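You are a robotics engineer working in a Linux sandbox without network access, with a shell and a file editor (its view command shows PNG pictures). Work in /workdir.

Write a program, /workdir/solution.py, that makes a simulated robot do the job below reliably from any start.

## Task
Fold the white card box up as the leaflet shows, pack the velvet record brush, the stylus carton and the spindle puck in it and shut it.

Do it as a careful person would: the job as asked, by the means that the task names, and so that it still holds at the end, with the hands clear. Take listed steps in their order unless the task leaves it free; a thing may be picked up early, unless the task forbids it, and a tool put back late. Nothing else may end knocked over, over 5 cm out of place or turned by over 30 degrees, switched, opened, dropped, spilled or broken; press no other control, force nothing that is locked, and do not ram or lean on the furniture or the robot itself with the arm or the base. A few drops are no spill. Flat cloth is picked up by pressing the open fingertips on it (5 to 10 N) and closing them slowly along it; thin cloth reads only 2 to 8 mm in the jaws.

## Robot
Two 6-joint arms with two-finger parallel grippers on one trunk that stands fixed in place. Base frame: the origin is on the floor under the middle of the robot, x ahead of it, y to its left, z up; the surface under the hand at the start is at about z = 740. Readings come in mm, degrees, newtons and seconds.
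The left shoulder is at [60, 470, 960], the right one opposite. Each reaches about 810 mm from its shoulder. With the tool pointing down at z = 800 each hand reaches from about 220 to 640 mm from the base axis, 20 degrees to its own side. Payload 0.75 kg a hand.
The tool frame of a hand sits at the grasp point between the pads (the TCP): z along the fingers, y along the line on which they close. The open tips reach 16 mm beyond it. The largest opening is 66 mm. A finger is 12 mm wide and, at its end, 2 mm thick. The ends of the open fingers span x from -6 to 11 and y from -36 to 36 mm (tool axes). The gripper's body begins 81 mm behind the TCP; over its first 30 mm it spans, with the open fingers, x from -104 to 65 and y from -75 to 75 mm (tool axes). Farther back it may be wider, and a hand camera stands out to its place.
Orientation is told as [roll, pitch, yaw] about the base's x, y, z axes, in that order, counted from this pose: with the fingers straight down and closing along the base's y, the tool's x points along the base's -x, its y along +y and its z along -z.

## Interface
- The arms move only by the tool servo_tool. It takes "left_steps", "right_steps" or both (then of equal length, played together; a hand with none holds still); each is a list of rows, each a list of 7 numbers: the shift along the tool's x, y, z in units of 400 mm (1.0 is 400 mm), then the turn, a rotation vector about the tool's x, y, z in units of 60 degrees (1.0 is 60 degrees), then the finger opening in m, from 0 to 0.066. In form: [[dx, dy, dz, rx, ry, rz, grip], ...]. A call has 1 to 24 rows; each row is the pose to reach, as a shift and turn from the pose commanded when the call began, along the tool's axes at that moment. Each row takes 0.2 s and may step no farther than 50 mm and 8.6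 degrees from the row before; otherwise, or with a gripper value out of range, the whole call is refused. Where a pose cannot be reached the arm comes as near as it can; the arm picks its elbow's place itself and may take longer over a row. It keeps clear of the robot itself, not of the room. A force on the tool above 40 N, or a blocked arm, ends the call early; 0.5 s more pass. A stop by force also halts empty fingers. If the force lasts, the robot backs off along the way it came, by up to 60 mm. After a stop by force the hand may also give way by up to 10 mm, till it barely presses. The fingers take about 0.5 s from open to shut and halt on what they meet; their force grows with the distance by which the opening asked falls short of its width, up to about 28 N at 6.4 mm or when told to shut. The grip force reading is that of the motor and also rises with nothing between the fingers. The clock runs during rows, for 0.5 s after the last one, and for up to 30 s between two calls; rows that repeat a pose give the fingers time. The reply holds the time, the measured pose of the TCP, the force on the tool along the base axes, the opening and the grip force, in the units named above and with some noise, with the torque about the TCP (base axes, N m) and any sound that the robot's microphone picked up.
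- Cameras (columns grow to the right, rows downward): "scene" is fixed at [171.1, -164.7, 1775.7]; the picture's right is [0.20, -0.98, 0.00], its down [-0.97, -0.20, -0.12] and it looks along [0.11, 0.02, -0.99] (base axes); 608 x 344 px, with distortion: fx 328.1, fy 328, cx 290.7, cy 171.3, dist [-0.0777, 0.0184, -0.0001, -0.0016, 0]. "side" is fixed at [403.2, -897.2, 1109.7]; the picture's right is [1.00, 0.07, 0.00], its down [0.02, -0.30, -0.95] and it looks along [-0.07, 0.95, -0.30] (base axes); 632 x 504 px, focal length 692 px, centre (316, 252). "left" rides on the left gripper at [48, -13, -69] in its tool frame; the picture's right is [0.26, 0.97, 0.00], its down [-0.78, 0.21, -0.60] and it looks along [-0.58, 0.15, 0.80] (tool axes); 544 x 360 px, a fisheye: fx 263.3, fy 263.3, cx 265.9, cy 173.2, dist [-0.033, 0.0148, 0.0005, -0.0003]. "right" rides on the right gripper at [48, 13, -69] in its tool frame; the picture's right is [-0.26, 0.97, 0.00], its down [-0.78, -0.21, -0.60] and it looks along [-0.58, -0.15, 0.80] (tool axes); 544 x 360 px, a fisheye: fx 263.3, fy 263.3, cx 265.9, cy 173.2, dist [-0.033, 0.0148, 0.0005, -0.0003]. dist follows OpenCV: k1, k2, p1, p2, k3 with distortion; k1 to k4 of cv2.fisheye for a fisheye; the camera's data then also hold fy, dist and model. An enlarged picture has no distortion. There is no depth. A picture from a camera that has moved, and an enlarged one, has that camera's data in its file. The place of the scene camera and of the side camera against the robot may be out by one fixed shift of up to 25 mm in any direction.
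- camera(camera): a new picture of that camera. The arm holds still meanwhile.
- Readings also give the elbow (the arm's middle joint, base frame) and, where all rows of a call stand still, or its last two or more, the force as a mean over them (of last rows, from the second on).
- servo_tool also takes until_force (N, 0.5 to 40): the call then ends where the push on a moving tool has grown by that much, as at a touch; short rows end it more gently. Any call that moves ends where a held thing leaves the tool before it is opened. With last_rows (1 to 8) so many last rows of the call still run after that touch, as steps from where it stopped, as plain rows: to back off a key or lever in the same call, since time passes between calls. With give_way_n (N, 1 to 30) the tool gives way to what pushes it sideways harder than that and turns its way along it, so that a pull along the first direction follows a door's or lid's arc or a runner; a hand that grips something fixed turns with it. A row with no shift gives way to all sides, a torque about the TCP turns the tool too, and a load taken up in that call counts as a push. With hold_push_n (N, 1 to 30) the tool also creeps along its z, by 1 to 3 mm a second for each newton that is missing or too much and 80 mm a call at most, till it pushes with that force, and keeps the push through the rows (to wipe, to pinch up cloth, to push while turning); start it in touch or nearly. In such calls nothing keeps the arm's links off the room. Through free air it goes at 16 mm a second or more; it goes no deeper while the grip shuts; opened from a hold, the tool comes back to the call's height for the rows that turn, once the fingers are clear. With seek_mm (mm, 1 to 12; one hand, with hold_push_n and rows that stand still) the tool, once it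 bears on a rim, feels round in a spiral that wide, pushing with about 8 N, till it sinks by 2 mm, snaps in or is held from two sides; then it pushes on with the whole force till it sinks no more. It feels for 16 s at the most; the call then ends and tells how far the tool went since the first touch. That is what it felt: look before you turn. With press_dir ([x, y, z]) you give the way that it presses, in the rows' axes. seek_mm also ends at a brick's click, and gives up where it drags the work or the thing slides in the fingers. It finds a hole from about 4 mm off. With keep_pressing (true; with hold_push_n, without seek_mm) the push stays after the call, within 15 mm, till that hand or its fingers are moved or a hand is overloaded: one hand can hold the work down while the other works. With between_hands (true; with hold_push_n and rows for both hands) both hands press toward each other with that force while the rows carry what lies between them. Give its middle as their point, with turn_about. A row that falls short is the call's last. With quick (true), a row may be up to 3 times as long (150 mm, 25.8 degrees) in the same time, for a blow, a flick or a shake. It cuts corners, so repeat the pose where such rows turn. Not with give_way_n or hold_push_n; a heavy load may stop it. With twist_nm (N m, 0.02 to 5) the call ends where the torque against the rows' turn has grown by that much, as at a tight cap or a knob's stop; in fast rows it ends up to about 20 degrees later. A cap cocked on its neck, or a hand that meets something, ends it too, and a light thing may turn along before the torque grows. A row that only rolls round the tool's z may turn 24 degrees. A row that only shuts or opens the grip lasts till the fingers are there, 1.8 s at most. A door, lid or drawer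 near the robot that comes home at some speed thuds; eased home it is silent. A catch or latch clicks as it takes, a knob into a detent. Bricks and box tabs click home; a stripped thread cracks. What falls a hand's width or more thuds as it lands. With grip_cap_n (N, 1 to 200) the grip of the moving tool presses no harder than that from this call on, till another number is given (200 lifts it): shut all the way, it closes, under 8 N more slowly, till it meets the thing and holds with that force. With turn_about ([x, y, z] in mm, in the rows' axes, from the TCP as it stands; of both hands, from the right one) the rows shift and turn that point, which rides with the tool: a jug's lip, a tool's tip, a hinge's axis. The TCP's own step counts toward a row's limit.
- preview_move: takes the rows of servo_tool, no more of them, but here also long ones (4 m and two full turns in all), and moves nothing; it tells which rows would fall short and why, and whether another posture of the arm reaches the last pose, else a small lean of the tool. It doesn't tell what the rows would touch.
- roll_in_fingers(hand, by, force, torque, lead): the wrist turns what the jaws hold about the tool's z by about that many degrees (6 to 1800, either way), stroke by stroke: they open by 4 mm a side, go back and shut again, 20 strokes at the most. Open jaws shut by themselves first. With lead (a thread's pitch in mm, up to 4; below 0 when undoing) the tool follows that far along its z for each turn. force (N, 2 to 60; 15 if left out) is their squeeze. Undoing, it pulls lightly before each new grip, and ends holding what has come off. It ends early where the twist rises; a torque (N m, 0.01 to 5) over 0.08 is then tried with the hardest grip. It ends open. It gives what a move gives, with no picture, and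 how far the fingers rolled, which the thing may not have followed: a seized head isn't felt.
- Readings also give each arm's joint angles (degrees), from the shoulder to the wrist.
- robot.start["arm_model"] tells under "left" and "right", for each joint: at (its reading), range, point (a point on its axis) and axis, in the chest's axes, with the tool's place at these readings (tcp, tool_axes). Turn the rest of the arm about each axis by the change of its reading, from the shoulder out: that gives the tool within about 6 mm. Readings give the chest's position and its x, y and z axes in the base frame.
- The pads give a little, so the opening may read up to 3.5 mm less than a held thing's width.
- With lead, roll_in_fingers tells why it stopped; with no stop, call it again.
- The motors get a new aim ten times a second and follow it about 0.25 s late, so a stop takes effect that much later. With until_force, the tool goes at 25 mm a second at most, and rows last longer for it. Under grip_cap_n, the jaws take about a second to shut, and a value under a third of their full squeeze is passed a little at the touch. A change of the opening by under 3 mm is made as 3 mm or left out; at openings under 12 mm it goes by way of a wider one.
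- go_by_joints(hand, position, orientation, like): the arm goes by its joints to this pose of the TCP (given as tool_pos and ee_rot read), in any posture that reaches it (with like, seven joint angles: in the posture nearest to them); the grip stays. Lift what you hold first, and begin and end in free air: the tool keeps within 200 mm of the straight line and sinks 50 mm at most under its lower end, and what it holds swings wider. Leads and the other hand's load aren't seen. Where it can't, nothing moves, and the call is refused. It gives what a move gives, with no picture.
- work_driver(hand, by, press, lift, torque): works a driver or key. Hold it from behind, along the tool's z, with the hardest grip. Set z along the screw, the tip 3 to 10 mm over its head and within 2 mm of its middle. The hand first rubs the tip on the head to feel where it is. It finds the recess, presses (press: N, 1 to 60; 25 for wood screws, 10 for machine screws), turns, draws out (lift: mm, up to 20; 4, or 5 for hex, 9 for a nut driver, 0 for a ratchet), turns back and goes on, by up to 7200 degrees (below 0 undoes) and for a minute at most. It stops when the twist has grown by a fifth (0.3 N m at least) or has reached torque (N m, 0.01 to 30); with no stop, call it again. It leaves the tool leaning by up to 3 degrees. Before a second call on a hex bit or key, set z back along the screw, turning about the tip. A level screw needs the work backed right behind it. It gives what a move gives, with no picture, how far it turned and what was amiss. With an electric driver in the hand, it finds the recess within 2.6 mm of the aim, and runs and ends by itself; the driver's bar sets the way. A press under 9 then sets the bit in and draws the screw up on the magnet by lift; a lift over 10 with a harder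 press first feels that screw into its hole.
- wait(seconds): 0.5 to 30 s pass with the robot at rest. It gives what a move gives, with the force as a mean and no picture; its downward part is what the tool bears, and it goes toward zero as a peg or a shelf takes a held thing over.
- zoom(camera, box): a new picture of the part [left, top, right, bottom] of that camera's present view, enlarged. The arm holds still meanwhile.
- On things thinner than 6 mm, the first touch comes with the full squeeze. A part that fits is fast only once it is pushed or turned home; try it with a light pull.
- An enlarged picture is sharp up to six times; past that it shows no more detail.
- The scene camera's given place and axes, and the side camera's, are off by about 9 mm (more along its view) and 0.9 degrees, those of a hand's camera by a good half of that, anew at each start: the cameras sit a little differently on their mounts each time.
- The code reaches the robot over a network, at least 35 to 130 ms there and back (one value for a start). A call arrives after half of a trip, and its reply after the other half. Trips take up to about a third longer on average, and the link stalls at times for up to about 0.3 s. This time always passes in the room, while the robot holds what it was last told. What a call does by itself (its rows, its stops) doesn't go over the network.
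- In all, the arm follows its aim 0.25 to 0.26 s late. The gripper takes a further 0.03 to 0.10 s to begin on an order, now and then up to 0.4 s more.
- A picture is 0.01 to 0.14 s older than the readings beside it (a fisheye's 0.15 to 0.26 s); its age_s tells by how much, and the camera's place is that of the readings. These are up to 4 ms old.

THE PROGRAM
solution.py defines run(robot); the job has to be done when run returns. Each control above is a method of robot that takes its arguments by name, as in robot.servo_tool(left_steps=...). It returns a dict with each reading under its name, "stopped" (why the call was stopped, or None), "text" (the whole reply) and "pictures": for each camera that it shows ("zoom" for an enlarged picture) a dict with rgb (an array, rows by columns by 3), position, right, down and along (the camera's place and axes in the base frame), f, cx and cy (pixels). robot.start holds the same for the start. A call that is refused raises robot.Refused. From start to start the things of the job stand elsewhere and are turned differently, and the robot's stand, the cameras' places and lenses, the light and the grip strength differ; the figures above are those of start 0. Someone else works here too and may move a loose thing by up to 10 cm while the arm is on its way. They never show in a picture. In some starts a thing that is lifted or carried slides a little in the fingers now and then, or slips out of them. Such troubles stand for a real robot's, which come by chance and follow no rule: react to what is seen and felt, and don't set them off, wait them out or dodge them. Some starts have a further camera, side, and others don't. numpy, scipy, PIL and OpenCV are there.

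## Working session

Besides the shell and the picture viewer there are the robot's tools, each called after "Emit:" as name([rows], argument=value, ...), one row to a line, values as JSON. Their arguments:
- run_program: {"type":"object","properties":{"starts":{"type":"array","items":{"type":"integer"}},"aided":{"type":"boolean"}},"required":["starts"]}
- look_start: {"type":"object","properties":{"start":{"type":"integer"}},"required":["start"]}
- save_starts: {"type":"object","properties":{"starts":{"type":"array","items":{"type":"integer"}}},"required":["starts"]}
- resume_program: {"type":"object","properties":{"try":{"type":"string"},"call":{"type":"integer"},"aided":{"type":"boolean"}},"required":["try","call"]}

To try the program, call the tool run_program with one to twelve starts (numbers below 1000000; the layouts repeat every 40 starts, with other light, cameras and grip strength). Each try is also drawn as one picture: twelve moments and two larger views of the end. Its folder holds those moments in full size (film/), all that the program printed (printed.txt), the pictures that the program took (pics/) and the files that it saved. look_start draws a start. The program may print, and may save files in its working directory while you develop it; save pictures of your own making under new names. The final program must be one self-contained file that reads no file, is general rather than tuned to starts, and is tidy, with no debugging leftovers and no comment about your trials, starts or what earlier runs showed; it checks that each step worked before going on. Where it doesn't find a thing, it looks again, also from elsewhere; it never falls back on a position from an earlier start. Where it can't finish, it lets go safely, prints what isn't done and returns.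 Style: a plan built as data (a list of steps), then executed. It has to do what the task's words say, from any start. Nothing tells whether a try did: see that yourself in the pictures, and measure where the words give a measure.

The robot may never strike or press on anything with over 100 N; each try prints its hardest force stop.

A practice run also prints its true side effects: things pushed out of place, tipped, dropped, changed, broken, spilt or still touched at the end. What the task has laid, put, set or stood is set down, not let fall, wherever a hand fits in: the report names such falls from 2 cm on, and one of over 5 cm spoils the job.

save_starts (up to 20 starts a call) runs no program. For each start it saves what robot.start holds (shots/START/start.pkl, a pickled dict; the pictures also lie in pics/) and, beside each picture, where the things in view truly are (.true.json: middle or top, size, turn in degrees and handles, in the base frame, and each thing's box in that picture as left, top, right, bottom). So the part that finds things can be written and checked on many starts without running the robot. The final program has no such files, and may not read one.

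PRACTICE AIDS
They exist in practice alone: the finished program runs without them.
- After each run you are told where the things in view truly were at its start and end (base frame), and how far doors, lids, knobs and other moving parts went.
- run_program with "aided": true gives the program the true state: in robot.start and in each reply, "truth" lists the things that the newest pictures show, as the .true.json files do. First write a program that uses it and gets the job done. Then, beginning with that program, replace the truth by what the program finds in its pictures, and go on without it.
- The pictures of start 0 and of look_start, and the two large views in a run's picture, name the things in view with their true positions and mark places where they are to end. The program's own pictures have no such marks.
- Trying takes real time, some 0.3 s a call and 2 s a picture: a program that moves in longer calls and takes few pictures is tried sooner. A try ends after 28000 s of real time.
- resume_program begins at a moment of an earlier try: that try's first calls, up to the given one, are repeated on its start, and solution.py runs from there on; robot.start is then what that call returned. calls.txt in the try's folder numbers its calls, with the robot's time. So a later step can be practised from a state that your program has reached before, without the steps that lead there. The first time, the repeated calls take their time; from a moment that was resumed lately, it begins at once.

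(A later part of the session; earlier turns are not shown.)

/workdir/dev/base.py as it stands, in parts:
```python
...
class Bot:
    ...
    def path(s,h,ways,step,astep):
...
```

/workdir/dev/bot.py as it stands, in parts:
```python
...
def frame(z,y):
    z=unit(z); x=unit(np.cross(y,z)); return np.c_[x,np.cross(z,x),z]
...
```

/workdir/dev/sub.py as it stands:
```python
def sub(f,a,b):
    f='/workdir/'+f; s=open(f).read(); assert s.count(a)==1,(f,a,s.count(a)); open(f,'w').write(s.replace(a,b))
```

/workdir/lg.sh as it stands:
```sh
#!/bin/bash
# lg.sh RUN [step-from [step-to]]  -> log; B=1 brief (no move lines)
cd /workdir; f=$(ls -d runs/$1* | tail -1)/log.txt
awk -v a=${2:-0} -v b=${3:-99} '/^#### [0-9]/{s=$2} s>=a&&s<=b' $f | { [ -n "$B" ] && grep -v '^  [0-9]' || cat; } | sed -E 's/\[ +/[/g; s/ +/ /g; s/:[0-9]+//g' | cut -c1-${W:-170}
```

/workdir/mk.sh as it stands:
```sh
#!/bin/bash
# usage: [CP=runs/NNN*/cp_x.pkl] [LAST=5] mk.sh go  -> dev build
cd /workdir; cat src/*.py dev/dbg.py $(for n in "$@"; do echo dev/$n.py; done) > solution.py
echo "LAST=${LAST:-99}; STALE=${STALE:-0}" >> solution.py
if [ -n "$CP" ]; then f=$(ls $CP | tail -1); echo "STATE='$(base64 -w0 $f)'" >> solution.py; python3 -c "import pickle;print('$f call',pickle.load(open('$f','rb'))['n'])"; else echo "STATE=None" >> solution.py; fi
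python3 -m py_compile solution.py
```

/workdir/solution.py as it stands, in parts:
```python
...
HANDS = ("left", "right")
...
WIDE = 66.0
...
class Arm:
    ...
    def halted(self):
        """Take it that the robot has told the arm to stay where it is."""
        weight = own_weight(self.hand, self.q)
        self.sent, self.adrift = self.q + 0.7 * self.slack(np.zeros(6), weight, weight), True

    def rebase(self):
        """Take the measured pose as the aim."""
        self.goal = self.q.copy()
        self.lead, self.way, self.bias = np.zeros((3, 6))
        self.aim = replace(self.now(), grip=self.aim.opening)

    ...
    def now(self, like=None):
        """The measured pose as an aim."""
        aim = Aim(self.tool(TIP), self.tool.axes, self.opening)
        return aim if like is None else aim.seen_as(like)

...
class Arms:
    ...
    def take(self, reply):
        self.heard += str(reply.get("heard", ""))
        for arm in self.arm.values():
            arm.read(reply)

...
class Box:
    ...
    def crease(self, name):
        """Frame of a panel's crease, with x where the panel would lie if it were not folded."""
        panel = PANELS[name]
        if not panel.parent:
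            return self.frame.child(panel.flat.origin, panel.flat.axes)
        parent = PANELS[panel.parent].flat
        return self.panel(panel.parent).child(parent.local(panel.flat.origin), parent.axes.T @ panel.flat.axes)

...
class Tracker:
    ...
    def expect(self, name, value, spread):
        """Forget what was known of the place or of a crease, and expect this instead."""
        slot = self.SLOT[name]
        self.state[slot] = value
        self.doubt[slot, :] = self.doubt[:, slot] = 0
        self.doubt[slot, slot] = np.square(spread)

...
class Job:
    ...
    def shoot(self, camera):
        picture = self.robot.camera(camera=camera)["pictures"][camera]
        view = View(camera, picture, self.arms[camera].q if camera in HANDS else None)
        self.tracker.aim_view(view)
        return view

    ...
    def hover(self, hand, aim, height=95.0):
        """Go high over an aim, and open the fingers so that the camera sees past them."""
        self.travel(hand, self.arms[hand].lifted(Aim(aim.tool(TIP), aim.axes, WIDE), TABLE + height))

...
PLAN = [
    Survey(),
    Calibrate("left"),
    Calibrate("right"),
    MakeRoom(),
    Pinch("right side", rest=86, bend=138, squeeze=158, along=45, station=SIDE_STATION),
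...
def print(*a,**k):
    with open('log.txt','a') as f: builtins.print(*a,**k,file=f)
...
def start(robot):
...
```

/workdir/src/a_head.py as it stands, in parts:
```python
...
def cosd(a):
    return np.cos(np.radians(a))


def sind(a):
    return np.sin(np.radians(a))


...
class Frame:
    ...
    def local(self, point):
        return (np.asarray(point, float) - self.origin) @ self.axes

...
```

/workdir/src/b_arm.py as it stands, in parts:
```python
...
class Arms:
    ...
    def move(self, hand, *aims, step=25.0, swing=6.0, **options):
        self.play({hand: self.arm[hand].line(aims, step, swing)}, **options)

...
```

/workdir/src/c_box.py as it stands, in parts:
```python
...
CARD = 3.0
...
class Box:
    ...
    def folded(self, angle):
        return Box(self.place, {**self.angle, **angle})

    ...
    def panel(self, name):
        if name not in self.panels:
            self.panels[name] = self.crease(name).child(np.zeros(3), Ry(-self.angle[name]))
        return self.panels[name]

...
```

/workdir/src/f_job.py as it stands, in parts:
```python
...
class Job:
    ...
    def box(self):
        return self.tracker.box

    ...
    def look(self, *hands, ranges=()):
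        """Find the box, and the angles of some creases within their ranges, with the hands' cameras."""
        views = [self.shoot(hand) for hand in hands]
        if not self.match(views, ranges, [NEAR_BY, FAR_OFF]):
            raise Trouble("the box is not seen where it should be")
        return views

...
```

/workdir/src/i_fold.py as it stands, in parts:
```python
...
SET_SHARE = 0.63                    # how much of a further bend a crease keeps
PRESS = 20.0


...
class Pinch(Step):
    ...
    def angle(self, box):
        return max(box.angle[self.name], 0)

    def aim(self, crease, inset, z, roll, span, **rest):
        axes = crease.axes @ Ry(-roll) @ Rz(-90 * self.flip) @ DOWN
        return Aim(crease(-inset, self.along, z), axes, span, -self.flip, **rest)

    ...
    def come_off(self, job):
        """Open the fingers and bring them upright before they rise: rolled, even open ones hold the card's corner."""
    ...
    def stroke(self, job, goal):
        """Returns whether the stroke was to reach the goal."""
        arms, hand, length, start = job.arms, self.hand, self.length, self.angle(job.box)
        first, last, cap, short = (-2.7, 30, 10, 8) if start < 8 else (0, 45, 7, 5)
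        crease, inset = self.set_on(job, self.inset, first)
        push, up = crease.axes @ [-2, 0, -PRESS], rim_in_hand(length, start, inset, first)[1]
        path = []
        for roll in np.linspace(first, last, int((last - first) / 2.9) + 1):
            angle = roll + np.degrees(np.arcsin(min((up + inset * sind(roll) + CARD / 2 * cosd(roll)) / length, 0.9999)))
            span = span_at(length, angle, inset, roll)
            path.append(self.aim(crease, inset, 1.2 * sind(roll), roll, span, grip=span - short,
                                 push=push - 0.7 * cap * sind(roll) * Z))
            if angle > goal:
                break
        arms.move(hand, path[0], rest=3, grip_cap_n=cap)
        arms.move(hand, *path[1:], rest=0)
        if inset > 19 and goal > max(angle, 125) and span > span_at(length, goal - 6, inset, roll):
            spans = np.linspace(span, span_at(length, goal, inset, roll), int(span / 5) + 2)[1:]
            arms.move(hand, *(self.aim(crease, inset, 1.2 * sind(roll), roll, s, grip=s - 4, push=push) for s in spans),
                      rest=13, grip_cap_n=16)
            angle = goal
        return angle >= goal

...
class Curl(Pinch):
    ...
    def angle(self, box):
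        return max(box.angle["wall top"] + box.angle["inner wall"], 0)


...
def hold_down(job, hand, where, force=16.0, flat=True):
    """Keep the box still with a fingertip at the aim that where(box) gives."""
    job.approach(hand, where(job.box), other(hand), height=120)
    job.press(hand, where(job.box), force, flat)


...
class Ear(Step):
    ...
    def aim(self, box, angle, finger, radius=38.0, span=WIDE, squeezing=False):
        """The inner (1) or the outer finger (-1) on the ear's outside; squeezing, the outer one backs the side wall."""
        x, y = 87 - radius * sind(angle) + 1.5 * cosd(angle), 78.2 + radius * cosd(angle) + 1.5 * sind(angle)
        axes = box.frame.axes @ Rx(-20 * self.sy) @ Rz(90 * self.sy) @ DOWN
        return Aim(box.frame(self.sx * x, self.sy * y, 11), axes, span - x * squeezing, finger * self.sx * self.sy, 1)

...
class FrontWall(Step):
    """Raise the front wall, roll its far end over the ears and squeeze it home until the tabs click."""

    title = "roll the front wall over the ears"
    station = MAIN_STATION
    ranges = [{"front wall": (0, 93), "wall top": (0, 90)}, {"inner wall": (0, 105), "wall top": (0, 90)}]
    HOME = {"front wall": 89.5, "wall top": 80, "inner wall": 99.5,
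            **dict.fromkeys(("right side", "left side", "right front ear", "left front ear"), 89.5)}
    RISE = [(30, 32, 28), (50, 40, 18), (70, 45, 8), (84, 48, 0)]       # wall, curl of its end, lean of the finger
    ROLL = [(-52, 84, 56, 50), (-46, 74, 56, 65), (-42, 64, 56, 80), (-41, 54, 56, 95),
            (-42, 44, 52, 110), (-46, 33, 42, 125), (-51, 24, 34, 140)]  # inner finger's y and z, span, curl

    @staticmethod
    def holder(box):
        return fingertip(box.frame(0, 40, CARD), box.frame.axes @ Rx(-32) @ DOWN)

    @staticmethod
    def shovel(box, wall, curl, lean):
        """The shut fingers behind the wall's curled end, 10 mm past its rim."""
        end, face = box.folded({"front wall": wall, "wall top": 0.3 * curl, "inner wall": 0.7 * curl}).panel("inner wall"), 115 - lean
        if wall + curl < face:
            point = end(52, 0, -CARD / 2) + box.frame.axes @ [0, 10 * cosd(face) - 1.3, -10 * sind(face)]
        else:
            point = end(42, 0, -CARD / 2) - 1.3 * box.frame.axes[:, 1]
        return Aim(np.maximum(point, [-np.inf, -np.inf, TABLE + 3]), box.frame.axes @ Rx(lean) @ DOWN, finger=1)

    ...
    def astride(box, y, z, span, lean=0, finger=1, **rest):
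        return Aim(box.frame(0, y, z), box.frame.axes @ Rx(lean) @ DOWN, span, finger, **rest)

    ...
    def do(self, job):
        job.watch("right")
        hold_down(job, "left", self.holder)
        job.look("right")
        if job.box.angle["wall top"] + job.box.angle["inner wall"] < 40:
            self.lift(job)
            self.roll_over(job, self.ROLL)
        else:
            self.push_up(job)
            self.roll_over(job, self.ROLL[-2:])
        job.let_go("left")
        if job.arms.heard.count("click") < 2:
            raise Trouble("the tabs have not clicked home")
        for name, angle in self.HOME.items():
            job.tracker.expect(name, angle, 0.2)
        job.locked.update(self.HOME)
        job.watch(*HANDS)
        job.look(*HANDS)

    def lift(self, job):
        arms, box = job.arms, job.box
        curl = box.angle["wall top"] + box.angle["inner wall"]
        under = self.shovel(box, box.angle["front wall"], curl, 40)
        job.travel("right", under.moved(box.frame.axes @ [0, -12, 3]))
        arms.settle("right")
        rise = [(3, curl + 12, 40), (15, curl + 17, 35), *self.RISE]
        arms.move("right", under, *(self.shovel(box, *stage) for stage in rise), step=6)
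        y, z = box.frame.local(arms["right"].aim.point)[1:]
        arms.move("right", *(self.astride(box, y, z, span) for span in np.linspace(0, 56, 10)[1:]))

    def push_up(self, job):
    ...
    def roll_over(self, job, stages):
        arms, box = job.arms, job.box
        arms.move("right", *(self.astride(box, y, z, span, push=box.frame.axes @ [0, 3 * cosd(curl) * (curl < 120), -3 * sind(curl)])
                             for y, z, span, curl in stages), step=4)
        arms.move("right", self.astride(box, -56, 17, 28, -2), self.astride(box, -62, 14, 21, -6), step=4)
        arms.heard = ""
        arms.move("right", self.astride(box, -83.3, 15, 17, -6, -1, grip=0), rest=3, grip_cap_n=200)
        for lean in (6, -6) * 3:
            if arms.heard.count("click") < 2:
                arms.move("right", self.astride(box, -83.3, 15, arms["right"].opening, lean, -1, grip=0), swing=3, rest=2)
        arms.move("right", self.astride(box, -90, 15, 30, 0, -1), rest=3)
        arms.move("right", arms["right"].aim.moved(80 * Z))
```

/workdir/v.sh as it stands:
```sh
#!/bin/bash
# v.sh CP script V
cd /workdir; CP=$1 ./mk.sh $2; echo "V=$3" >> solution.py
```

```bash
cd /workdir && cat dev/sub.py && python3 - <<'EOF'
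import sys; sys.path.insert(0,'dev')
from sub import sub
f='src/i_fold.py'
sub(f,'''    RISE = [(30, 32, 28), (50, 40, 18), (70, 45, 8), (84, 48, 0)]       # wall, curl of its end, lean of the finger
    ROLL = [(-52, 84, 56, 50), (-46, 74, 56, 65), (-42, 64, 56, 80), (-41, 54, 56, 95),
            (-42, 44, 52, 110), (-46, 33, 42, 125), (-51, 24, 34, 140)]  # inner finger's y and z, span, curl
''','''    # wall, curl of its end, lean of the finger, its distance from the last crease
    RISE = [(28, 30, 36, 34), (40, 32, 36, 24), (62, 20, 33, 14), (78, 20, 20, 14), (90, 22, 8, 14)]
    # the inner finger's y and z, span, curl, push; close to the creases at first, so that the first of them bends too
    ROLL = [(-71.3, 71.7, 50, 45, 9), (-65.9, 66.3, 46, 67, 9), (-62.5, 59.2, 42, 89, 9), (-61.3, 51.9, 38, 110, 9),
            (-60.8, 46.6, 30, 123, 8), (-53, 40, 33, 123, 5), (-46, 33, 42, 125, 3), (-51, 24, 34, 140, 3)]
''')
sub(f,'''    def shovel(box, wall, curl, lean):
        """The shut fingers behind the wall's curled end, 10 mm past its rim."""
        end, face = box.folded({"front wall": wall, "wall top": 0.3 * curl, "inner wall": 0.7 * curl}).panel("inner wall"), 115 - lean
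        if wall + curl < face:
            point = end(52, 0, -CARD / 2) + box.frame.axes @ [0, 10 * cosd(face) - 1.3, -10 * sind(face)]
        else:
            point = end(42, 0, -CARD / 2) - 1.3 * box.frame.axes[:, 1]
''','''    def shovel(box, wall, curl, lean, radius=42):
        """The shut fingers behind the wall's curled end: under its rim as long as it lies flatter than the finger's back."""
        end = box.folded({"front wall": wall, "wall top": 0.3 * curl, "inner wall": 0.7 * curl}).panel("inner wall")
        face, point = 115 - lean, end(radius, 0, -CARD / 2)
        if wall + curl < face:
            point = end(52, 0, -CARD / 2) + (52 - radius) * box.frame.axes @ [0, cosd(face), -sind(face)]
        point = point - 1.3 * box.frame.axes[:, 1]
''')
sub(f,'''        y, z = box.frame.local(arms["right"].aim.point)[1:]
        arms.move("right", *(self.astride(box, y, z, span) for span in np.linspace(0, 56, 10)[1:]))
''','''        y, z = box.frame.local(arms["right"].aim.point)[1:]
        arms.move("right", *(self.astride(box, y, z, span, 8) for span in np.linspace(0, 50, 9)[1:]))
''')
sub(f,'''        arms.move("right", *(self.astride(box, y, z, span, push=box.frame.axes @ [0, 3 * cosd(curl) * (curl < 120), -3 * sind(curl)])
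                             for y, z, span, curl in stages), step=4)
''','''        arms.move("right", *(self.astride(box, y, z, span, push=push * box.frame.axes @ [0, max(cosd(curl), 0.15), -sind(curl)])
                             for y, z, span, curl, push in stages), step=4)
''')
sub(f,'''        hold_down(job, "left", self.holder)
        job.look("right")
        if job.box.angle["wall top"]''','''        hold_down(job, "left", self.holder, 22)
        job.look("right")
        if job.box.angle["wall top"]''')
EOF
CP='runs/069_start0/cp_10.pkl' LAST=11 ./mk.sh go split
```

```text
def sub(f,a,b):
    f='/workdir/'+f; s=open(f).read(); assert s.count(a)==1,(f,a,s.count(a)); open(f,'w').write(s.replace(a,b))
runs/069_start0/cp_10.pkl call 363
```

Emit:
resume_program(try="069_start0", call=363, aided=true)

```text
start 0: the program ran to its end; ended at 889 s after 50 calls; force stops 0; side effects: none; picture: runs/071_start0/film.png
truly, at the start (base frame, mm): white card box middle [299.0, -28.0, 741.0], turned 4.0 degrees; velvet record brush middle [555.0, -328.0, 750.0], turned -96.0 degrees; white card box inside top [299.0, -26.0, 743.0], turned 4.0 degrees; stylus carton middle [414.0, -326.0, 749.0], turned -95.0 degrees; spindle puck middle [236.0, -306.0, 748.0], turned -141.0 degrees; white card box right side middle [412.0, -21.0, 741.0], turned to -0.0 degrees (shut 90.0, open 0.0); white card box back wall middle [292.0, 80.0, 741.0], turned to -0.0 degrees (shut 90.0, open 0.0); white card box right back ear middle [405.0, 86.0, 741.0], turned to 0.0 degrees (shut 90.0, open 0.0); white card box right front ear middle [419.0, -128.0, 741.0], turned to -0.0 degrees (shut 90.0, open 0.0); white card box front wall middle [306.0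, -136.0, 741.0], turned to -0.0 degrees (shut 90.0, open 0.0); white card box left side middle [186.0, -35.0, 741.0], turned to -0.0 degrees (shut 90.0, open 0.0); white card box wall top middle [308.0, -166.0, 741.0], turned to -0.0 degrees (shut 90.0, open 0.0); white card box left back ear middle [180.0, 72.0, 741.0], turned to 0.0 degrees (shut 90.0, open 0.0); white card box lid middle [286.0, 183.0, 741.0], turned to 0.0 degrees (shut 90.0, open 0.0); white card box right lid wing middle [388.0, 193.0, 741.0], turned to 0.0 degrees (shut 90.0, open 0.0); white card box inner wall middle [310.0, -195.0, 741.0], turned to -0.0 degrees (shut 90.0, open 0.0)
truly, at the end (base frame, mm): white card box middle [402.0, -7.0, 742.0], turned 3.0 degrees; velvet record brush middle [555.0, -328.0, 750.0], turned -96.0 degrees; white card box inside top [402.0, -5.0, 743.0], turned 3.0 degrees; stylus carton middle [419.0, -361.0, 749.0], turned -180.0 degrees; spindle puck middle [271.0, -375.0, 748.0], turned 173.0 degrees; white card box wall top middle [406.0, -85.0, 795.0], turned to 79.6 degrees (shut 90.0, open 0.0); white card box front wall middle [406.0, -89.0, 768.0], turned to 89.6 degrees (shut 90.0, open 0.0); white card box inner wall middle [406.0, -82.0, 770.0], turned to 99.5 degrees (shut 90.0, open 0.0); white card box left front ear middle [349.0, -88.0, 768.0], turned to 89.6 degrees (shut 90.0, open 0.0); white card box right front ear middle [463.0, -82.0, 768.0], turned to 89.6 degrees (shut 90.0, open 0.0); white card box lid flap middle [386.0, 302.0, 742.0], turned to 0.0 degrees (shut 90.0, open 0.0); white card box lid middle [391.0, 204.0, 741.0], turned to -0.0 degrees (shut 90.0, open 0.0); white card box right lid wing middle [493.0,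 213.0, 742.0], turned to 0.1 degrees (shut 90.0, open 0.0); white card box left lid wing middle [288.0, 202.0, 742.0], turned to 0.9 degrees (shut 90.0, open 0.0); white card box left side middle [316.0, -12.0, 768.0], turned to 90.2 degrees (shut 90.0, open 0.0); white card box right side middle [488.0, -2.0, 768.0], turned to 90.2 degrees (shut 90.0, open 0.0)
truly, parts that move: white card box right side turns from 90 (shut) to 0 (open) degrees: -0 at the start, -0 to 157.5 on the way, 90.2 at the end; white card box back wall turns from 90 (shut) to 0 (open) degrees: -0 at the start, -0.1 to 0.1 on the way, 0 at the end; white card box right back ear turns from 90 (shut) to 0 (open) degrees: 0 at the start, -68.9 to 168.3 on the way, 93.1 at the end; white card box right front ear turns from 90 (shut) to 0 (open) degrees: -0 at the start, -68.9 to 160.7 on the way, 89.6 at the end; white card box front wall turns from 90 (shut) to 0 (open) degrees: -0 at the start, -0.1 to 90.5 on the way, 89.6 at the end; white card box left side turns from 90 (shut) to 0 (open) degrees: -0 at the start, -0 to 149.8 on the way, 90.2 at the end; white card box wall top turns from 90 (shut) to 0 (open) degrees: -0 at the start, -0.1 to 96.9 on the way, 79.6 at the end; white card box left back ear turns from 90 (shut) to 0 (open) degrees: 0 at the start, -40.7 to 167.6 on the way, 92.7 at the end
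```

```bash
cd /workdir && W=200 ./lg.sh 071 11 11
```

```text
#### 11 roll the front wall over the ears call 363 t=0
 364 travel<watch r [-9.4 -270.2 149.4] e [0.3 -0.4 -0.6] F [10 6 -3] o66.0/0.0 
 366 travel<hover l [0.6 39.8 119.9] e [0.6 -0.2 -0.1] F [-8 8 2] o65.6/0.0 
* 368 look<approach l+r ok 367/404 at [403.6 -7.5 2.1] d[2.6 0.5 -0.9]
 369 travel<press l [-0.1 39.7 9. ] e [-0.1 -0.3 -0. ] F [-7 8 5] o0.0/21.7 
 370 press<hold_down l [-0.2 39.3 4. ] e [-0.2 -0.7 1. ] F [3 -2 7] o0.0/22.1 
 371 press<hold_down l [-0. 39.3 3.6] e [-0. -0.7 0.6] F [4 -4 24] o0.0/21.7 
* 372 look<do r ok 216/255 at [404.3 -7.7 2.1] d[2.3 0.3 -0.9]
 373 travel<lift r [-0.7 -203.9 4.8] e [-0.7 -0.5 -1.2] F [-8 -2 5] o0.0/21.9 
 374 lift<do r [-1. -192. 1.8] e [-1. -0.6 -1.2] F [-7 -3 5] o0.0/21.6 
 375 lift<do r [-1.4 -188.7 15.6] e [-1.4 -1.5 -1.9] F [3 -1 -8] o0.0/22.0 IW=14.8 WT=2.2 FW=2.9
 376 lift<do r [-1.5 -184.9 30. ] e [-1.5 -3.5 -2.6] F [-1 -3 -7] o0.0/21.3 IW=18.2 WT=4.7 FW=7.8
 377 lift<do r [-1.3 -177.8 42.7] e [-1.3 -4.5 -3.3] F [-3 -3 -6] o0.0/21.8 IW=24.4 WT=8.8 FW=10.6
 378 lift<do r [-1.2 -166.1 53.3] e [-1.2 -5.5 -2.8] F [-3 -4 -6] o0.0/21.5 IW=34.0 WT=14.1 FW=11.6
 379 lift<do r [2.1 -149.4 61.5] e [2.1 -4.2 0.8] F [-8 -8 4] o0.0/22.0 IW=43.7 FW=18.6
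 380 lift<do r [2.3 -134.7 63.4] e [2.3 -5.1 -1.2] F [-8 -9 4] o0.0/21.6 FW=31.8
 381 lift<do r [1.8 -117.9 67.9] e [1.8 -4.1 -0.4] F [-7 -8 4] o0.0/21.9 IW=31.7 WT=8.1 FW=53.5
 382 lift<do r [3. -102.4 72.3] e [3. -3.4 -0.4] F [-10 -9 3] o0.0/22.2 IW=29.2 WT=6.8 FW=67.6
 383 lift<do r [2.7 -87.3 74.7] e [2.7 -3.7 0.1] F [-9 -10 1] o0.0/22.0 IW=27.4 FW=80.9 LFE=88.6
 384 lift<do r [2.6 -81.6 74.8] e [2.6 -3.3 0. ] F [-8 -10 1] o0.0/21.8 WT=5.5 FW=85.8
 385 lift<do r [2.4 -79.7 75.5] e [2.4 -1.4 0.7] F [11 9 -1] o18.2/0.1 IW=25.4 WT=4.6 FW=88.2
 386 lift<do r [1.2 -78.7 75.6] e [1.2 -0.4 0.8] F [11 8 -2] o37.6/0.0 LFE=89.5
 387 lift<do r [1.3 -78.4 75.5] e [1.3 -0.1 0.7] F [10 9 -1] o50.0/0.1 FW=89.3
 388 roll_over<do r [0.1 -69.3 69.8] e [0.1 -0.7 0.8] F [-8 -13 8] o46.2/0.1 IW=42.1 WT=17.0 FW=90.5 RFE=90.1
 389 roll_over<do r [0. -63.6 58.7] e [0. -1.1 -0.5] F [-7 -8 10] o43.2/0.0 IW=43.2 WT=52.0 LFE=91.5
 390 roll_over<do r [0. -61.5 49.5] e [0. -0.4 0.2] F [-6 -8 9] o34.4/0.0 IW=40.9 WT=78.7 LFE=92.7 LS=88.3
 391 roll_over<do r [-1. -55.7 41.9] e [-1. -0.1 -0.3] F [-8 -9 6] o30.4/0.2 IW=38.0 WT=88.6 FW=89.6 LFE=91.8
 392 roll_over<do r [-0.5 -48.2 35.8] e [-0.5 0.1 0.5] F [-9 -10 6] o38.6/0.2 IW=36.5 WT=91.0 LFE=89.8 LS=89.2
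 393 roll_over<do r [-0.3 -47.9 29.1] e [-0.3 1.4 2.1] F [3 4 6] o36.8/0.4 IW=38.1 WT=96.0 RS=90.0
 394 roll_over<do r [0.4 -49.7 26.8] e [0.4 1.3 2.8] F [2 1 7] o34.4/2.0 IW=41.6 WT=96.9
!! stopped stopped in row 3 (right hand): the held thing left the tool; the commanded pose is now the measured one
 396 roll_over<do r [0.4 -55. 19.7] e [0.4 1. 2.7] F [-8 -11 5] o28.8/2.4 IW=54.4 LS=90.2
 397 roll_over<do r [0.9 -60. 18.4] e [0.9 2. 4.4] F [-12 -14 6] o24.0/14.9 IW=61.1
 398 roll_over<do r [1.2 -83.5 20.9] e [1.2 -0.2 5.9] F [3 4 -3] o19.6/21.8 IW=83.6 WT=80.9 FW=90.5
 399 roll_over<do r [1.8 -82.4 20. ] e [1.8 0.9 5. ] F [6 5 1] o8.4/25.0 IW=110.4 WT=69.7
 400 roll_over<do r [2. -82.5 19.2] e [2. 0.8 4.2] F [7 5 1] o8.8/26.3 
 401 roll_over<do r [2. -82.8 19.5] e [2. 0.5 4.5] F [-12 -15 7] o8.6/24.6 IW=101.1 WT=79.3
!! heard click, click
 402 roll_over<do r [1.9 -83.3 19.4] e [1.9 -0. 4.4] F [-12 -15 6] o9.0/26.3 
 403 roll_over<do r [1.7 -89.4 16.8] e [1.7 0.6 1.8] F [12 12 -4] o30.0/0.1 IW=99.5 FW=89.6
 404 roll_over<do r [1.1 -90.1 76.1] e [1.1 -0.1 1.1] F [-2 -1 -5] o30.0/0.0 
 405 roll_over<do r [1.4 -89.8 96.4] e [1.4 0.2 1.4] F [2 1 -6] o30.0/0.2 
 406 let_go<do l [-0.4 40.5 28.2] e [0.3 0.9 -0.3] F [8 -7 -7] o0.0/22.2 
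 408 travel<watch l [11.9 313.4 244.9] e [0.6 3.6 -0.1] F [11 -5 2] o66.0/0.0 
 411 travel<watch r [-9.2 -270.1 149.4] e [0.5 -0.3 -0.6] F [5 4 -3] o66.0/0.1 
* 413 look<do l+r ok 455/490 at [404.4 -6.3 2.5] d[2.4 0.7 -0.5]
```

```bash
cd /workdir && W=200 ./lg.sh 069_start2 13 13 | sed -n 1,32p; ls runs | tail -5; W=200 ./lg.sh 070
```

```text
#### 13 fold the left wing call 404 t=936.8
> slide [406.9 3.6 5.6] -> [400. 2. -3.]
 405 travel<hover l [-0. 233.8 110. ] e [-0. -1.2 0. ] F [10 -6 -2] o66.0/0.1 
 407 travel<hover r [-44.8 -1.5 110.1] e [0.2 -1.5 0.1] F [-12 -15 -2] o65.8/0.1 
* 409 look<slide l+r ok 172/186 at [406.8 3.6 5.6] d[3.8 4.6 0.6]
 410 travel<press l [-1.1 232.6 8.3] e [-1. -2.3 -0.7] F [1 -1 4] o0.0/23.7 
 411 settle<press l [0.9 236.8 8. ] e [1. 1.9 -1. ] F [6 -6 -6] o0.0/24.7 
 412 press<slide l [0.1 238.4 2.7] e [0.1 3.5 -0.3] F [1 0 19] o0.0/24.3 
 413 travel<press r [-44.1 -0.1 7.7] e [0.8 0. -1.3] F [0 -1 3] o0.0/23.8 
 414 press<slide r [-44.6 -0.6 2. ] e [0.2 -0.5 -1. ] F [4 4 17] o0.0/24.4 
 415 slide<slide l [26.1 234.5 2.9] e [-2.5 -0.3 0.2] F [-15 8 16] o0.0/24.0 box=(399,-1,741,2,0)
 415 slide<slide r [-51.3 4.6 1.9] e [-0.1 -0.5 -0.3] F [-2 -15 14] o0.0/24.4 
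 416 slide<slide l [28.1 234.3 2.9] e [-3.1 -0.8 0.2] F [-14 7 13] o0.0/24.3 
 416 slide<slide r [-52.3 5.8 2. ] e [-1.3 0.2 -0.1] F [-2 -11 14] o0.0/24.6 
 417 let_go<slide l [2.4 236.3 28.3] e [-0.2 -2.8 0.6] F [1 -1 -5] o0.0/24.0 
 417 let_go<slide r [-44.5 0.9 28. ] e [0.1 1.1 0.8] F [-1 -1 -5] o0.0/24.2 
 418 travel<hover l [1.5 237.2 131.5] e [-1. -1.9 1.5] F [0 0 -6] o65.5/0.0 
 419 travel<hover r [-44.6 -1.8 129.5] e [-0. -1.7 -0.5] F [-1 -1 -5] o66.0/0.2 
* 421 look<slide l+r ok 213/236 at [401.4 5. 1.5] d[3.4 5. 0.5]
> slide [401.4 5. 1.5] -> [400. 2. -3.]
 422 travel<hover l [0.6 233.5 111.4] e [0.6 -1.5 1.4] F [10 -6 -2] o65.5/0.1 
 423 travel<hover r [-46.5 -0.8 110. ] e [-1.5 -0.8 -0. ] F [-5 -7 1] o66.0/0.0 
* 425 look<slide l+r ok 172/189 at [401.6 4.7 1.5] d[3.6 4.7 0.5]
 426 travel<press l [-0.9 234.3 9.4] e [-0.8 -1. 0.4] F [1 -1 5] o0.0/21.7 
 427 press<slide l [-1.4 234.8 2.9] e [-1.3 -0.5 -0.1] F [-2 2 14] o0.0/22.3 
 428 travel<press r [-44.5 -0.2 10.1] e [0.7 -0.5 1.1] F [2 3 3] o0.0/23.4 
 429 press<slide r [-45. -1.6 2.3] e [0.2 -2. -0.7] F [-8 -15 15] o0.0/23.5 
 430 slide<slide l [14.2 233.3 2.8] e [-1.1 1.7 -0.1] F [-17 6 18] o0.0/22.1 box=(397,0,741,0,0)
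 430 slide<slide r [-47.2 0.3 2. ] e [-0.5 1.1 -0.4] F [9 2 16] o0.0/23.1 
 431 let_go<slide l [0. 234.1 27.9] e [1.4 -0.8 -0. ] F [0 1 -6] o0.0/22.1 
 431 let_go<slide r [-44.9 0.7 27.5] e [0.1 2.3 0.2] F [0 2 -5] o0.0/23.3 
 432 travel<hover l [-1. 233. 130.8] e [0.4 -1.9 0.8] F [1 0 -6] o66.0/0.1 
069_start0
069_start2
069_start5
070_start2
071_start0
V 1
 456 l [-69. 228.3 4.4] e [-3.7 0.3 1. ] F [7 -4 0] o49.2/0.0 box=(406,-4,742,-2,0) LW=36.5
 457 l [-67.5 228. 4. ] e [-2.2 0. 0.8] F [8 -5 0] o56.0/0.0 
 458 l [-67.4 228.8 3.5] e [-2.1 0.8 0.4] F [8 -5 -2] o61.5/0.8 
 459 l [-68.4 229.1 3. ] e [-3.1 1.1 0.2] F [8 -5 -3] o65.5/0.4 
 460 l [-65.7 225.9 17.2] e [-0.4 -2.1 6.7] F [7 -5 -4] o65.5/0.1 
 461 l [-66.9 226.5 42.2] e [-1.6 -1.5 6.7] F [0 1 -7] o65.5/0.0 
```

```bash
cd /workdir && W=200 ./lg.sh 069_start2 13 13 | sed -n 33,75p; python3 dev/t12.py 069 | head -70
```

```text
 433 travel<hover r [-44.8 -1.4 127.6] e [0.2 0.3 -2.4] F [1 0 -6] o65.8/0.1 
* 435 look<slide l+r ok 200/225 at [400.4 5.8 -0.1] d[3.4 4.8 0.9]
 437 travel<watch r [1.5 -270.6 150.5] e [1.2 -0.6 0.5] F [10 6 -1] o65.8/0.0 
 438 travel<hover l [-95.1 226.6 95.1] e [-0.1 -1.4 0.1] F [6 -4 -4] o66.0/0.1 
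* 440 look<approach l+r ok 429/466 at [400.6 5.7 -0.1] d[3.6 4.7 0.9]
 441 travel<press l [-65.4 227.6 9.3] e [0.2 -0.4 0.3] F [2 -1 4] o66.0/0.1 
 442 press<set_on l [-66. 228.4 2.4] e [-0.4 0.4 -0.6] F [0 1 19] o66.0/0.1 
 443 stroke<do l [-66.6 228.5 2.5] e [-0.6 0.1 0.1] F [-8 5 21] o60.5/8.9 
 444 stroke<do l [-70.3 228.4 3.7] e [-4.3 0. 0.6] F [-9 5 21] o53.5/5.6 LW=43.6
 445 come_off<do l [-64.7 226.5 3.7] e [1.3 -1.8 0.7] F [8 -4 4] o65.0/0.1 box=(402,-2,742,-1,0) LW=17.8
 446 come_off<do l [-65.6 227.8 11.2] e [0.4 -0.6 0.2] F [8 -5 -5] o65.5/0.0 
 447 travel<hover l [-99.2 228.1 94.9] e [-0.1 -0.3 -0.1] F [-1 0 -6] o65.5/0.1 
* 449 look<do l+r ok 445/481 at [405.3 3.5 -0.8] d[3.3 5.5 0.2] LW=16(+2~1.4)
 450 travel<watch r [4.9 -271.5 150.9] e [1.3 -1.5 0.9] F [-7 -4 0] o65.8/0.1 
 451 travel<hover l [-94.5 228.8 95.2] e [0.5 0.8 0.2] F [-8 5 0] o65.5/0.0 
 452 travel<press l [-64.4 228. 9.1] e [-0.1 0. 0.1] F [3 -1 4] o65.5/0.0 
 453 press<set_on l [-65.3 229.1 2.5] e [-1. 1.1 -0.5] F [3 -3 22] o65.8/0.6 
 454 stroke<do l [-65.6 229.3 2.7] e [-0.4 0.2 0.2] F [-3 2 24] o59.2/5.3 
 455 stroke<do l [-71.2 228.9 4.3] e [-5.9 -0.2 1. ] F [-10 5 22] o42.2/4.4 box=(404,-3,742,-2,0) LW=69.9
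 456 come_off<do l [-61.3 227. 4. ] e [4. -2.1 0.6] F [11 -5 3] o65.5/0.2 box=(416,-5,742,-2,0) LW=36.5
 457 come_off<do l [-63.6 227.6 11.2] e [1.7 -1.5 0.2] F [7 -6 -4] o66.0/0.1 box=(388,-4,805,-2,47) LW=41.6
 458 travel<hover l [-99. 229.9 94.9] e [-0.8 0.8 -0.1] F [-1 0 -7] o66.0/0.0 box=(375,-2,895,-5,65) LW=36.5 LID=-2.4
* 460 look<do l+r FAIL 44/390 at [405.3 3.5 -0.8] d[30.3 5.5 4.2] LID=0(-2~0.1) LW=16(+21~1.4)
While trying to fold the left wing: the box is not seen where it should be
 461 withdraw<recover l [-98.7 230.9 99.6] e [-0.4 1. -0.4] F [-1 0 -7] o66.0/0.1 box=(375,-2,897,-6,65)
 462 travel<watch l [-5.7 311.3 244.3] e [-1.5 1.3 -0.7] F [0 -1 -6] o66.0/0.1 box=(474,78,1044,-4,65)
* 464 look<look_again l+r FAIL 21/590 at [405.3 3.5 -0.8] d[-68.7 -74.5 3.2] LID=0(-2~0.1) LW=16(+21~1.4)
 465 travel<go_home l [-80.4 424.6 249.7] e [0.7 -0.8 -0.3] F [8 -2 2] o66.0/0.1 box=(565,491,1049,85,65)
 466 travel<go_home r [-68.2 -435.5 251. ] e [1.2 -1. 1. ] F [9 2 2] o65.8/0.1 
* 467 look_again s FAIL 55/399 at [405.3 3.5 -0.8] d[-158.7 -488.5 -85.8] LID=0(-2~0.1) LW=16(+21~1.4)
 468 travel<watch l [-4.7 310.4 244.1] e [-0.5 0.5 -0.9] F [-7 3 -3] o66.0/0.0 box=(474,76,1042,-5,65)
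 469 travel<watch r [4.6 -270.2 150.4] e [0.9 -0.2 0.4] F [-7 -5 1] o65.8/0.1 
* 471 look<look_again l+r FAIL 30/576 at [405.3 3.5 -0.8] d[-68.7 -71.5 4.2] LID=0(-2~0.1) LW=16(+21~1.4)
While trying to fold the left wing: the box is not seen where it should be
* 473 look<look_again l+r FAIL 37/538 at [405.3 3.5 -0.8] d[-68.7 -71.5 4.2] LID=0(-2~0.1) LW=16(+21~1.4)
 474 travel<go_home l [-80.1 425.1 250.2] e [0.9 -0.4 0.2] F [9 -2 2] o66.0/0.0 box=(566,491,1047,84,66)
 475 travel<go_home r [-68.3 -435.2 252. ] e [1.1 -0.7 2. ] F [9 2 2] o65.8/0.0 
* 476 look_again s FAIL 54/399 at [405.3 3.5 -0.8] d[-160.7 -488.5 -83.8] LID=0(-2~0.1) LW=16(+21~1.4)
 477 travel<watch l [-4.2 310.4 244.7] e [0.1 0.4 -0.3] F [-8 4 -3] o66.0/0.1 box=(474,74,1041,-6,65)
 478 travel<watch r [5.4 -270.7 150.5] e [1.8 -0.7 0.5] F [-6 -4 1] o65.8/0.0 
* 480 look<look_again l+r FAIL 33/544 at [405.3 3.5 -0.8] d[-68.7 -70.5 5.2] LID=0(-2~0.1) LW=16(+21~1.4)
While trying to fold the left wing: the box is not seen where it should be
* 482 look<look_again l+r FAIL 40/543 at [405.3 3.5 -0.8] d[-68.7 -69.5 5.2] LID=0(-2~0.1) LW=16(+21~1.4)
069_start0 RS 0>35 in7>1 tip+3, 14>64 in10>5 tip+4 | LS 0>36 in8>3 tip+7, 14>66 in8>4 tip+4
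069_start2 RS 0>34 in8>2 tip+5, 12>64 in10>7 tip+3 | LS 0>36 in7>4 tip+3, 13>62 in8>3 tip+5 | RW 0>39 in15>9 tip+3, 15>78 in18>17 tip+2 | LW 0>44 in16>13 tip+4, 18>70 in17>5 tip+6
069_start5 RS 0>36 in9>6 tip+5, 13>65 in9>8 tip+2 | LS 12>62 in8>4 tip+4, 29>86 in14>11 tip+3 | RW 0>41 in16>13 tip+2, 16>81 in18>18 tip+2 | LW 1>44 in16>13 tip+4, 18>80 in18>16 tip+4 | FL 0>44 in17>14 tip+6, 18>82 in17>18 tip+2
```

```bash
cd /workdir && ls runs/069_start2 | head -40; sed -n 450,458p runs/069_start2/calls.txt | cut -c1-400
```

```text
calls.txt
cp_0.pkl
cp_1.pkl
cp_10.pkl
cp_11.pkl
cp_12.pkl
cp_2.pkl
cp_3.pkl
cp_4.pkl
cp_5.pkl
cp_6.pkl
cp_7.pkl
cp_8.pkl
cp_9.pkl
film
film.png
log.txt
pics
printed.txt
rec.pkl
solution.py
450 1024.1 s servo_tool
451 1025.7 s servo_tool
452 1028.0 s servo_tool
453 1030.0 s servo_tool
454 1031.4 s servo_tool
455 1035.3 s servo_tool
456 1037.3 s servo_tool
457 1040.3 s servo_tool
458 1042.3 s servo_tool
```

```bash
cd /workdir && python3 - <<'EOF'
import sys; sys.path.insert(0,'dev')
from sub import sub
f='src/i_fold.py'
sub(f,'''crease.axes @ [-2, 0, -PRESS], rim_in_hand''','''crease.axes @ [-INWARD, 0, -PRESS], rim_in_hand''')
sub(f,'''PRESS = 20.0
''','''PRESS, INWARD = 20.0, 2.0
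''')
EOF
cat > dev/e21.py <<'EOF'
import traceback
def run(robot):
    global INWARD
    job=start(robot)
    try:
        job.arms.take(robot.start); job.robot.n=449
        job.tracker.expect('place',(405.3,3.5,-.8),(1,1,.3)); job.tracker.expect('left wing',16,2)
        for m in job.arms.arm.values(): m.aim=m.now(); m.halted(); m.rebase()
        arms=job.arms; arm=arms['left']; st=PLAN[13]
        INWARD=V; print('V',V)
        job.hover('left',st.aim(job.box.crease(st.name),20,0,0,WIDE)); job.look(*HANDS)
        st.stroke(job,165)
        job.shoot('left')
        st.come_off(job)
        job.hover('left',arm.aim); job.look(*HANDS,ranges=st.ranges)
    except Exception: print(traceback.format_exc()[-1500:])
EOF
./v.sh runs/069_start2/cp_12.pkl "e21 split" 2; sed -i 's/^SPLIT=3/SPLIT=4/' solution.py
```

```text
runs/069_start2/cp_12.pkl call 404
```

Emit:
resume_program(try="069_start2", call=449, aided=true)

```text
start 2: the program ran to its end; ended at 1048 s after 21 calls; force stops 0; side effects: none; picture: runs/072_start2/film.png
truly, at the start (base frame, mm): white card box middle [474.0, 157.0, 741.0], turned -9.0 degrees; velvet record brush middle [285.0, -23.0, 750.0], turned -102.0 degrees; white card box inside top [475.0, 159.0, 743.0], turned -9.0 degrees; stylus carton middle [426.0, -140.0, 749.0], turned 38.0 degrees; spindle puck middle [349.0, -321.0, 748.0], turned -148.0 degrees; white card box inner wall middle [447.0, -8.0, 741.0], turned to -0.0 degrees (shut 90.0, open 0.0); white card box wall top middle [452.0, 21.0, 741.0], turned to -0.0 degrees (shut 90.0, open 0.0); white card box left front ear middle [345.0, 70.0, 741.0], turned to -0.0 degrees (shut 90.0, open 0.0); white card box left side middle [363.0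, 176.0, 741.0], turned to -0.0 degrees (shut 90.0, open 0.0); white card box front wall middle [456.0, 50.0, 741.0], turned to -0.0 degrees (shut 90.0, open 0.0); white card box left back ear middle [381.0, 282.0, 741.0], turned to 0.0 degrees (shut 90.0, open 0.0); white card box right front ear middle [568.0, 32.0, 741.0], turned to -0.0 degrees (shut 90.0, open 0.0); white card box back wall middle [492.0, 264.0, 741.0], turned to -0.0 degrees (shut 90.0, open 0.0); white card box left lid wing middle [409.0, 386.0, 741.0], turned to 0.0 degrees (shut 90.0, open 0.0); white card box right side middle [586.0, 138.0, 741.0], turned to -0.0 degrees (shut 90.0, open 0.0); white card box lid middle [509.0, 366.0, 741.0], turned to 0.0 degrees (shut 90.0, open 0.0)
truly, at the end (base frame, mm): white card box middle [405.0, -4.0, 742.0], turned -2.0 degrees; velvet record brush middle [534.0, -262.0, 750.0], turned -136.0 degrees; white card box inside top [406.0, -2.0, 743.0], turned -2.0 degrees; stylus carton middle [263.0, -274.0, 749.0], turned -1.0 degrees; spindle puck middle [349.0, -321.0, 748.0], turned -148.0 degrees; white card box left lid wing middle [314.0, 214.0, 754.0], turned to 38.0 degrees (shut 90.0, open 0.0); white card box lid middle [412.0, 208.0, 741.0], turned to 0.0 degrees (shut 90.0, open 0.0); white card box lid flap middle [415.0, 306.0, 742.0], turned to 0.1 degrees (shut 90.0, open 0.0); white card box left back ear middle [351.0, 75.0, 768.0], turned to 92.5 degrees (shut 90.0, open 0.0); white card box back wall middle [409.0, 105.0, 742.0], turned to -0.0 degrees (shut 90.0, open 0.0); white card box right lid wing middle [494.0, 208.0, 762.0], turned to 90.3 degrees (shut 90.0, open 0.0); white card box wall top middle [403.0, -82.0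, 795.0], turned to 79.7 degrees (shut 90.0, open 0.0); white card box front wall middle [403.0, -85.0, 768.0], turned to 89.6 degrees (shut 90.0, open 0.0); white card box right back ear middle [465.0, 71.0, 768.0], turned to 92.9 degrees (shut 90.0, open 0.0); white card box inner wall middle [403.0, -78.0, 770.0], turned to 99.4 degrees (shut 90.0, open 0.0); white card box left front ear middle [346.0, -80.0, 768.0], turned to 89.6 degrees (shut 90.0, open 0.0)
truly, parts that move: white card box inner wall turns from 90 (shut) to 0 (open) degrees: -0 at the start, -0 to 109.6 on the way, 99.4 at the end; white card box wall top turns from 90 (shut) to 0 (open) degrees: -0 at the start, -0.1 to 97.2 on the way, 79.7 at the end; white card box left front ear turns from 90 (shut) to 0 (open) degrees: -0 at the start, -37.7 to 159.5 on the way, 89.6 at the end; white card box left side turns from 90 (shut) to 0 (open) degrees: -0 at the start, -0 to 149 on the way, 90.1 at the end; white card box front wall turns from 90 (shut) to 0 (open) degrees: -0 at the start, -0.1 to 90.5 on the way, 89.6 at the end; white card box left back ear turns from 90 (shut) to 0 (open) degrees: 0 at the start, -37.6 to 168.2 on the way, 92.5 at the end; white card box right front ear turns from 90 (shut) to 0 (open) degrees: -0 at the start, -39.1 to 159.6 on the way, 89.6 at the end; white card box back wall turns from 90 (shut) to 0 (open) degrees: -0 at the start, -0.1 to 0.2 on the way, -0 at the end
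```

```bash
cd /workdir && W=200 ./lg.sh 072
```

```text
V 2
 451 travel<hover l [-96.3 228.5 95.7] e [-1.3 0.5 0.7] F [-4 3 2] o65.5/0.1 
* 453 look l+r ok 439/481 at [405.6 3.6 -0.7] d[3.6 5.6 0.3]
 454 travel<press l [-65. 227.9 9.4] e [-0.9 -0.1 0.4] F [2 -1 4] o65.5/0.1 
 455 press<set_on l [-66. 228.8 2.8] e [-1.9 0.8 -0.2] F [1 1 13] o65.5/0.0 
 456 press<set_on l [-65.8 228.8 2.6] e [-1.7 0.8 -0.4] F [2 -3 20] o65.8/0.1 
 457 stroke l [-66.4 228.7 2.5] e [-0.6 -0.1 -0.1] F [-10 4 22] o58.5/6.9 
 458 stroke l [-66.7 228.7 2.9] e [-0.9 -0.1 0. ] F [-8 3 19] o56.5/5.4 LW=34.6
 459 stroke l [-67.7 228.7 3.3] e [-1.9 -0.1 0.3] F [-8 3 21] o53.0/6.0 LW=50.6
 460 stroke l [-69.7 228.9 4.1] e [-3.9 0.1 0.8] F [-10 5 23] o48.0/5.9 LW=66.3
 461 stroke l [-70.7 228.6 4.1] e [-4.9 -0.2 0.7] F [-12 6 24] o45.0/6.5 LW=77.0
 463 come_off l [-63.7 227.4 4.5] e [2.1 -1.4 1.1] F [9 -5 1] o49.2/0.1 box=(404,-3,742,-2,0) LW=38.0
 464 come_off l [-61.5 226.5 4.3] e [4.4 -2.3 0.9] F [10 -5 4] o64.8/0.3 box=(406,-4,742,-2,0)
 465 come_off l [-63.2 228.6 8.4] e [2.6 -0.3 0.8] F [10 -4 -6] o65.5/0.0 
 466 come_off l [-63.1 227.9 11.1] e [2.7 -0.9 1.5] F [8 -5 -5] o65.5/0.1 
 467 come_off l [-64. 227.5 12.1] e [1.8 -1.3 1.1] F [7 -6 -5] o65.5/0.2 
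 468 travel<hover l [-98.2 228.2 96.5] e [0.6 -0.6 1.5] F [4 -2 -4] o65.5/0.1 
* 470 look l+r ok 442/482 at [409.5 2. -1.2] d[4.5 6. 0.8] LW=37(+1~0.9)
```

```bash
cd /workdir && ./v.sh runs/069_start2/cp_12.pkl "e21 split" 6; sed -i 's/^SPLIT=3/SPLIT=4/' solution.py
```

```text
runs/069_start2/cp_12.pkl call 404
```

Emit:
resume_program(try="069_start2", call=449, aided=true)

```text
start 2: the program ran to its end; ended at 1047 s after 21 calls; force stops 0; side effects: none; picture: runs/073_start2/film.png
truly, at the start (base frame, mm): white card box middle [474.0, 157.0, 741.0], turned -9.0 degrees; velvet record brush middle [285.0, -23.0, 750.0], turned -102.0 degrees; white card box inside top [475.0, 159.0, 743.0], turned -9.0 degrees; stylus carton middle [426.0, -140.0, 749.0], turned 38.0 degrees; spindle puck middle [349.0, -321.0, 748.0], turned -148.0 degrees; white card box inner wall middle [447.0, -8.0, 741.0], turned to -0.0 degrees (shut 90.0, open 0.0); white card box wall top middle [452.0, 21.0, 741.0], turned to -0.0 degrees (shut 90.0, open 0.0); white card box left front ear middle [345.0, 70.0, 741.0], turned to -0.0 degrees (shut 90.0, open 0.0); white card box left side middle [363.0, 176.0, 741.0], turned to -0.0 degrees (shut 90.0, open 0.0); white card box front wall middle [456.0, 50.0, 741.0], turned to -0.0 degrees (shut 90.0, open 0.0); white card box left back ear middle [381.0, 282.0, 741.0], turned to 0.0 degrees (shut 90.0, open 0.0); white card box right front ear middle [568.0, 32.0, 741.0], turned to -0.0 degrees (shut 90.0, open 0.0); white card box back wall middle [492.0, 264.0, 741.0], turned to -0.0 degrees (shut 90.0, open 0.0); white card box left lid wing middle [409.0, 386.0, 741.0], turned to 0.0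 degrees (shut 90.0, open 0.0); white card box right side middle [586.0, 138.0, 741.0], turned to -0.0 degrees (shut 90.0, open 0.0); white card box lid middle [509.0, 366.0, 741.0], turned to 0.0 degrees (shut 90.0, open 0.0)
truly, at the end (base frame, mm): white card box middle [408.0, -5.0, 742.0], turned -3.0 degrees; velvet record brush middle [534.0, -262.0, 750.0], turned -136.0 degrees; white card box inside top [408.0, -4.0, 743.0], turned -3.0 degrees; stylus carton middle [263.0, -274.0, 749.0], turned -1.0 degrees; spindle puck middle [349.0, -321.0, 748.0], turned -148.0 degrees; white card box left lid wing middle [323.0, 214.0, 755.0], turned to 40.6 degrees (shut 90.0, open 0.0); white card box lid middle [420.0, 206.0, 741.0], turned to 0.0 degrees (shut 90.0, open 0.0); white card box left back ear middle [356.0, 75.0, 768.0], turned to 92.5 degrees (shut 90.0, open 0.0); white card box lid flap middle [426.0, 304.0, 742.0], turned to 0.1 degrees (shut 90.0, open 0.0); white card box back wall middle [414.0, 103.0, 742.0], turned to -0.0 degrees (shut 90.0, open 0.0); white card box right lid wing middle [502.0, 204.0, 762.0], turned to 90.2 degrees (shut 90.0, open 0.0); white card box wall top middle [404.0, -84.0, 795.0], turned to 79.7 degrees (shut 90.0, open 0.0); white card box front wall middle [404.0, -87.0, 768.0], turned to 89.6 degrees (shut 90.0, open 0.0); white card box inner wall middle [404.0, -80.0, 770.0], turned to 99.4 degrees (shut 90.0, open 0.0); white card box right back ear middle [470.0, 68.0, 768.0], turned to 92.8 degrees (shut 90.0, open 0.0); white card box left side middle [322.0, 0.0, 768.0], turned to 90.1 degrees (shut 90.0, open 0.0)
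truly, parts that move: white card box inner wall turns from 90 (shut) to 0 (open) degrees: -0 at the start, -0 to 99.4 on the way, 99.4 at the end; white card box wall top turns from 90 (shut) to 0 (open) degrees: -0 at the start, -0 to 79.7 on the way, 79.7 at the end; white card box left front ear turns from 90 (shut) to 0 (open) degrees: -0 at the start, -0 to 89.6 on the way, 89.6 at the end; white card box left side turns from 90 (shut) to 0 (open) degrees: -0 at the start, -0 to 90.1 on the way, 90.1 at the end; white card box front wall turns from 90 (shut) to 0 (open) degrees: -0 at the start, -0 to 89.6 on the way, 89.6 at the end; white card box left back ear turns from 90 (shut) to 0 (open) degrees: 0 at the start, 0 to 92.5 on the way, 92.5 at the end; white card box right front ear turns from 90 (shut) to 0 (open) degrees: -0 at the start, -0 to -0 on the way, -0 at the end; white card box back wall turns from 90 (shut) to 0 (open) degrees: -0 at the start, -0.1 to -0 on the way, -0 at the end
```

```bash
cd /workdir && W=200 ./lg.sh 073
```

```text
V 6
 451 travel<hover l [-95.5 227.9 95.4] e [-0.5 -0.1 0.4] F [-7 5 1] o65.5/0.0 
* 453 look l+r ok 447/479 at [405.4 3.9 -0.8] d[3.4 5.9 0.2]
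 454 travel<press l [-64.9 227.6 9. ] e [-0.8 -0.4 0. ] F [2 -1 5] o65.5/0.0 
 455 press<set_on l [-65.4 228.4 2.4] e [-1.3 0.4 -0.6] F [1 0 15] o65.5/0.0 
 456 press<set_on l [-65.5 228.6 2.3] e [-1.4 0.6 -0.7] F [-2 0 16] o66.0/1.2 
 457 stroke l [-65.3 229.1 2.6] e [0.2 0.5 0.3] F [-12 4 19] o58.5/6.7 LW=19.2
 458 stroke l [-65.6 228.8 3. ] e [-0.1 0.2 0.4] F [-9 4 18] o56.2/5.7 LW=36.2
 459 stroke l [-66.3 228.7 3.2] e [-0.8 0.1 0.4] F [-10 4 19] o52.8/6.9 LW=52.8
 460 stroke l [-66.8 228.9 3.9] e [-1.3 0.2 0.9] F [-12 4 18] o48.5/5.3 LW=69.4
 461 stroke l [-67.7 228.8 4.1] e [-2.1 0.2 0.9] F [-15 6 20] o45.0/5.0 LW=80.6
 463 come_off l [-64.1 227.8 4.6] e [1.4 -0.8 1.4] F [9 -5 2] o49.8/0.1 box=(407,-4,742,-3,0) LW=40.6
 464 come_off l [-60.8 226.9 4.5] e [4.7 -1.7 1.3] F [10 -4 2] o65.0/0.2 
 465 come_off l [-62.9 228.3 9.3] e [2.6 -0.3 1.9] F [9 -5 -5] o65.8/0.1 
 466 come_off l [-63. 227.8 11.2] e [2.5 -0.9 1.7] F [8 -4 -4] o65.8/0.1 
 467 come_off l [-64.2 227.6 12. ] e [1.4 -1. 1. ] F [7 -5 -6] o65.8/0.1 
 468 travel<hover l [-98.8 228.1 95.1] e [-0.3 -0.5 0.1] F [-1 1 -6] o65.8/0.0 
* 470 look l+r ok 453/486 at [412.1 0.2 -2.7] d[4.1 5.2 0.3] LBE=90(+2~1.4) LW=40(+1~0.8)
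```

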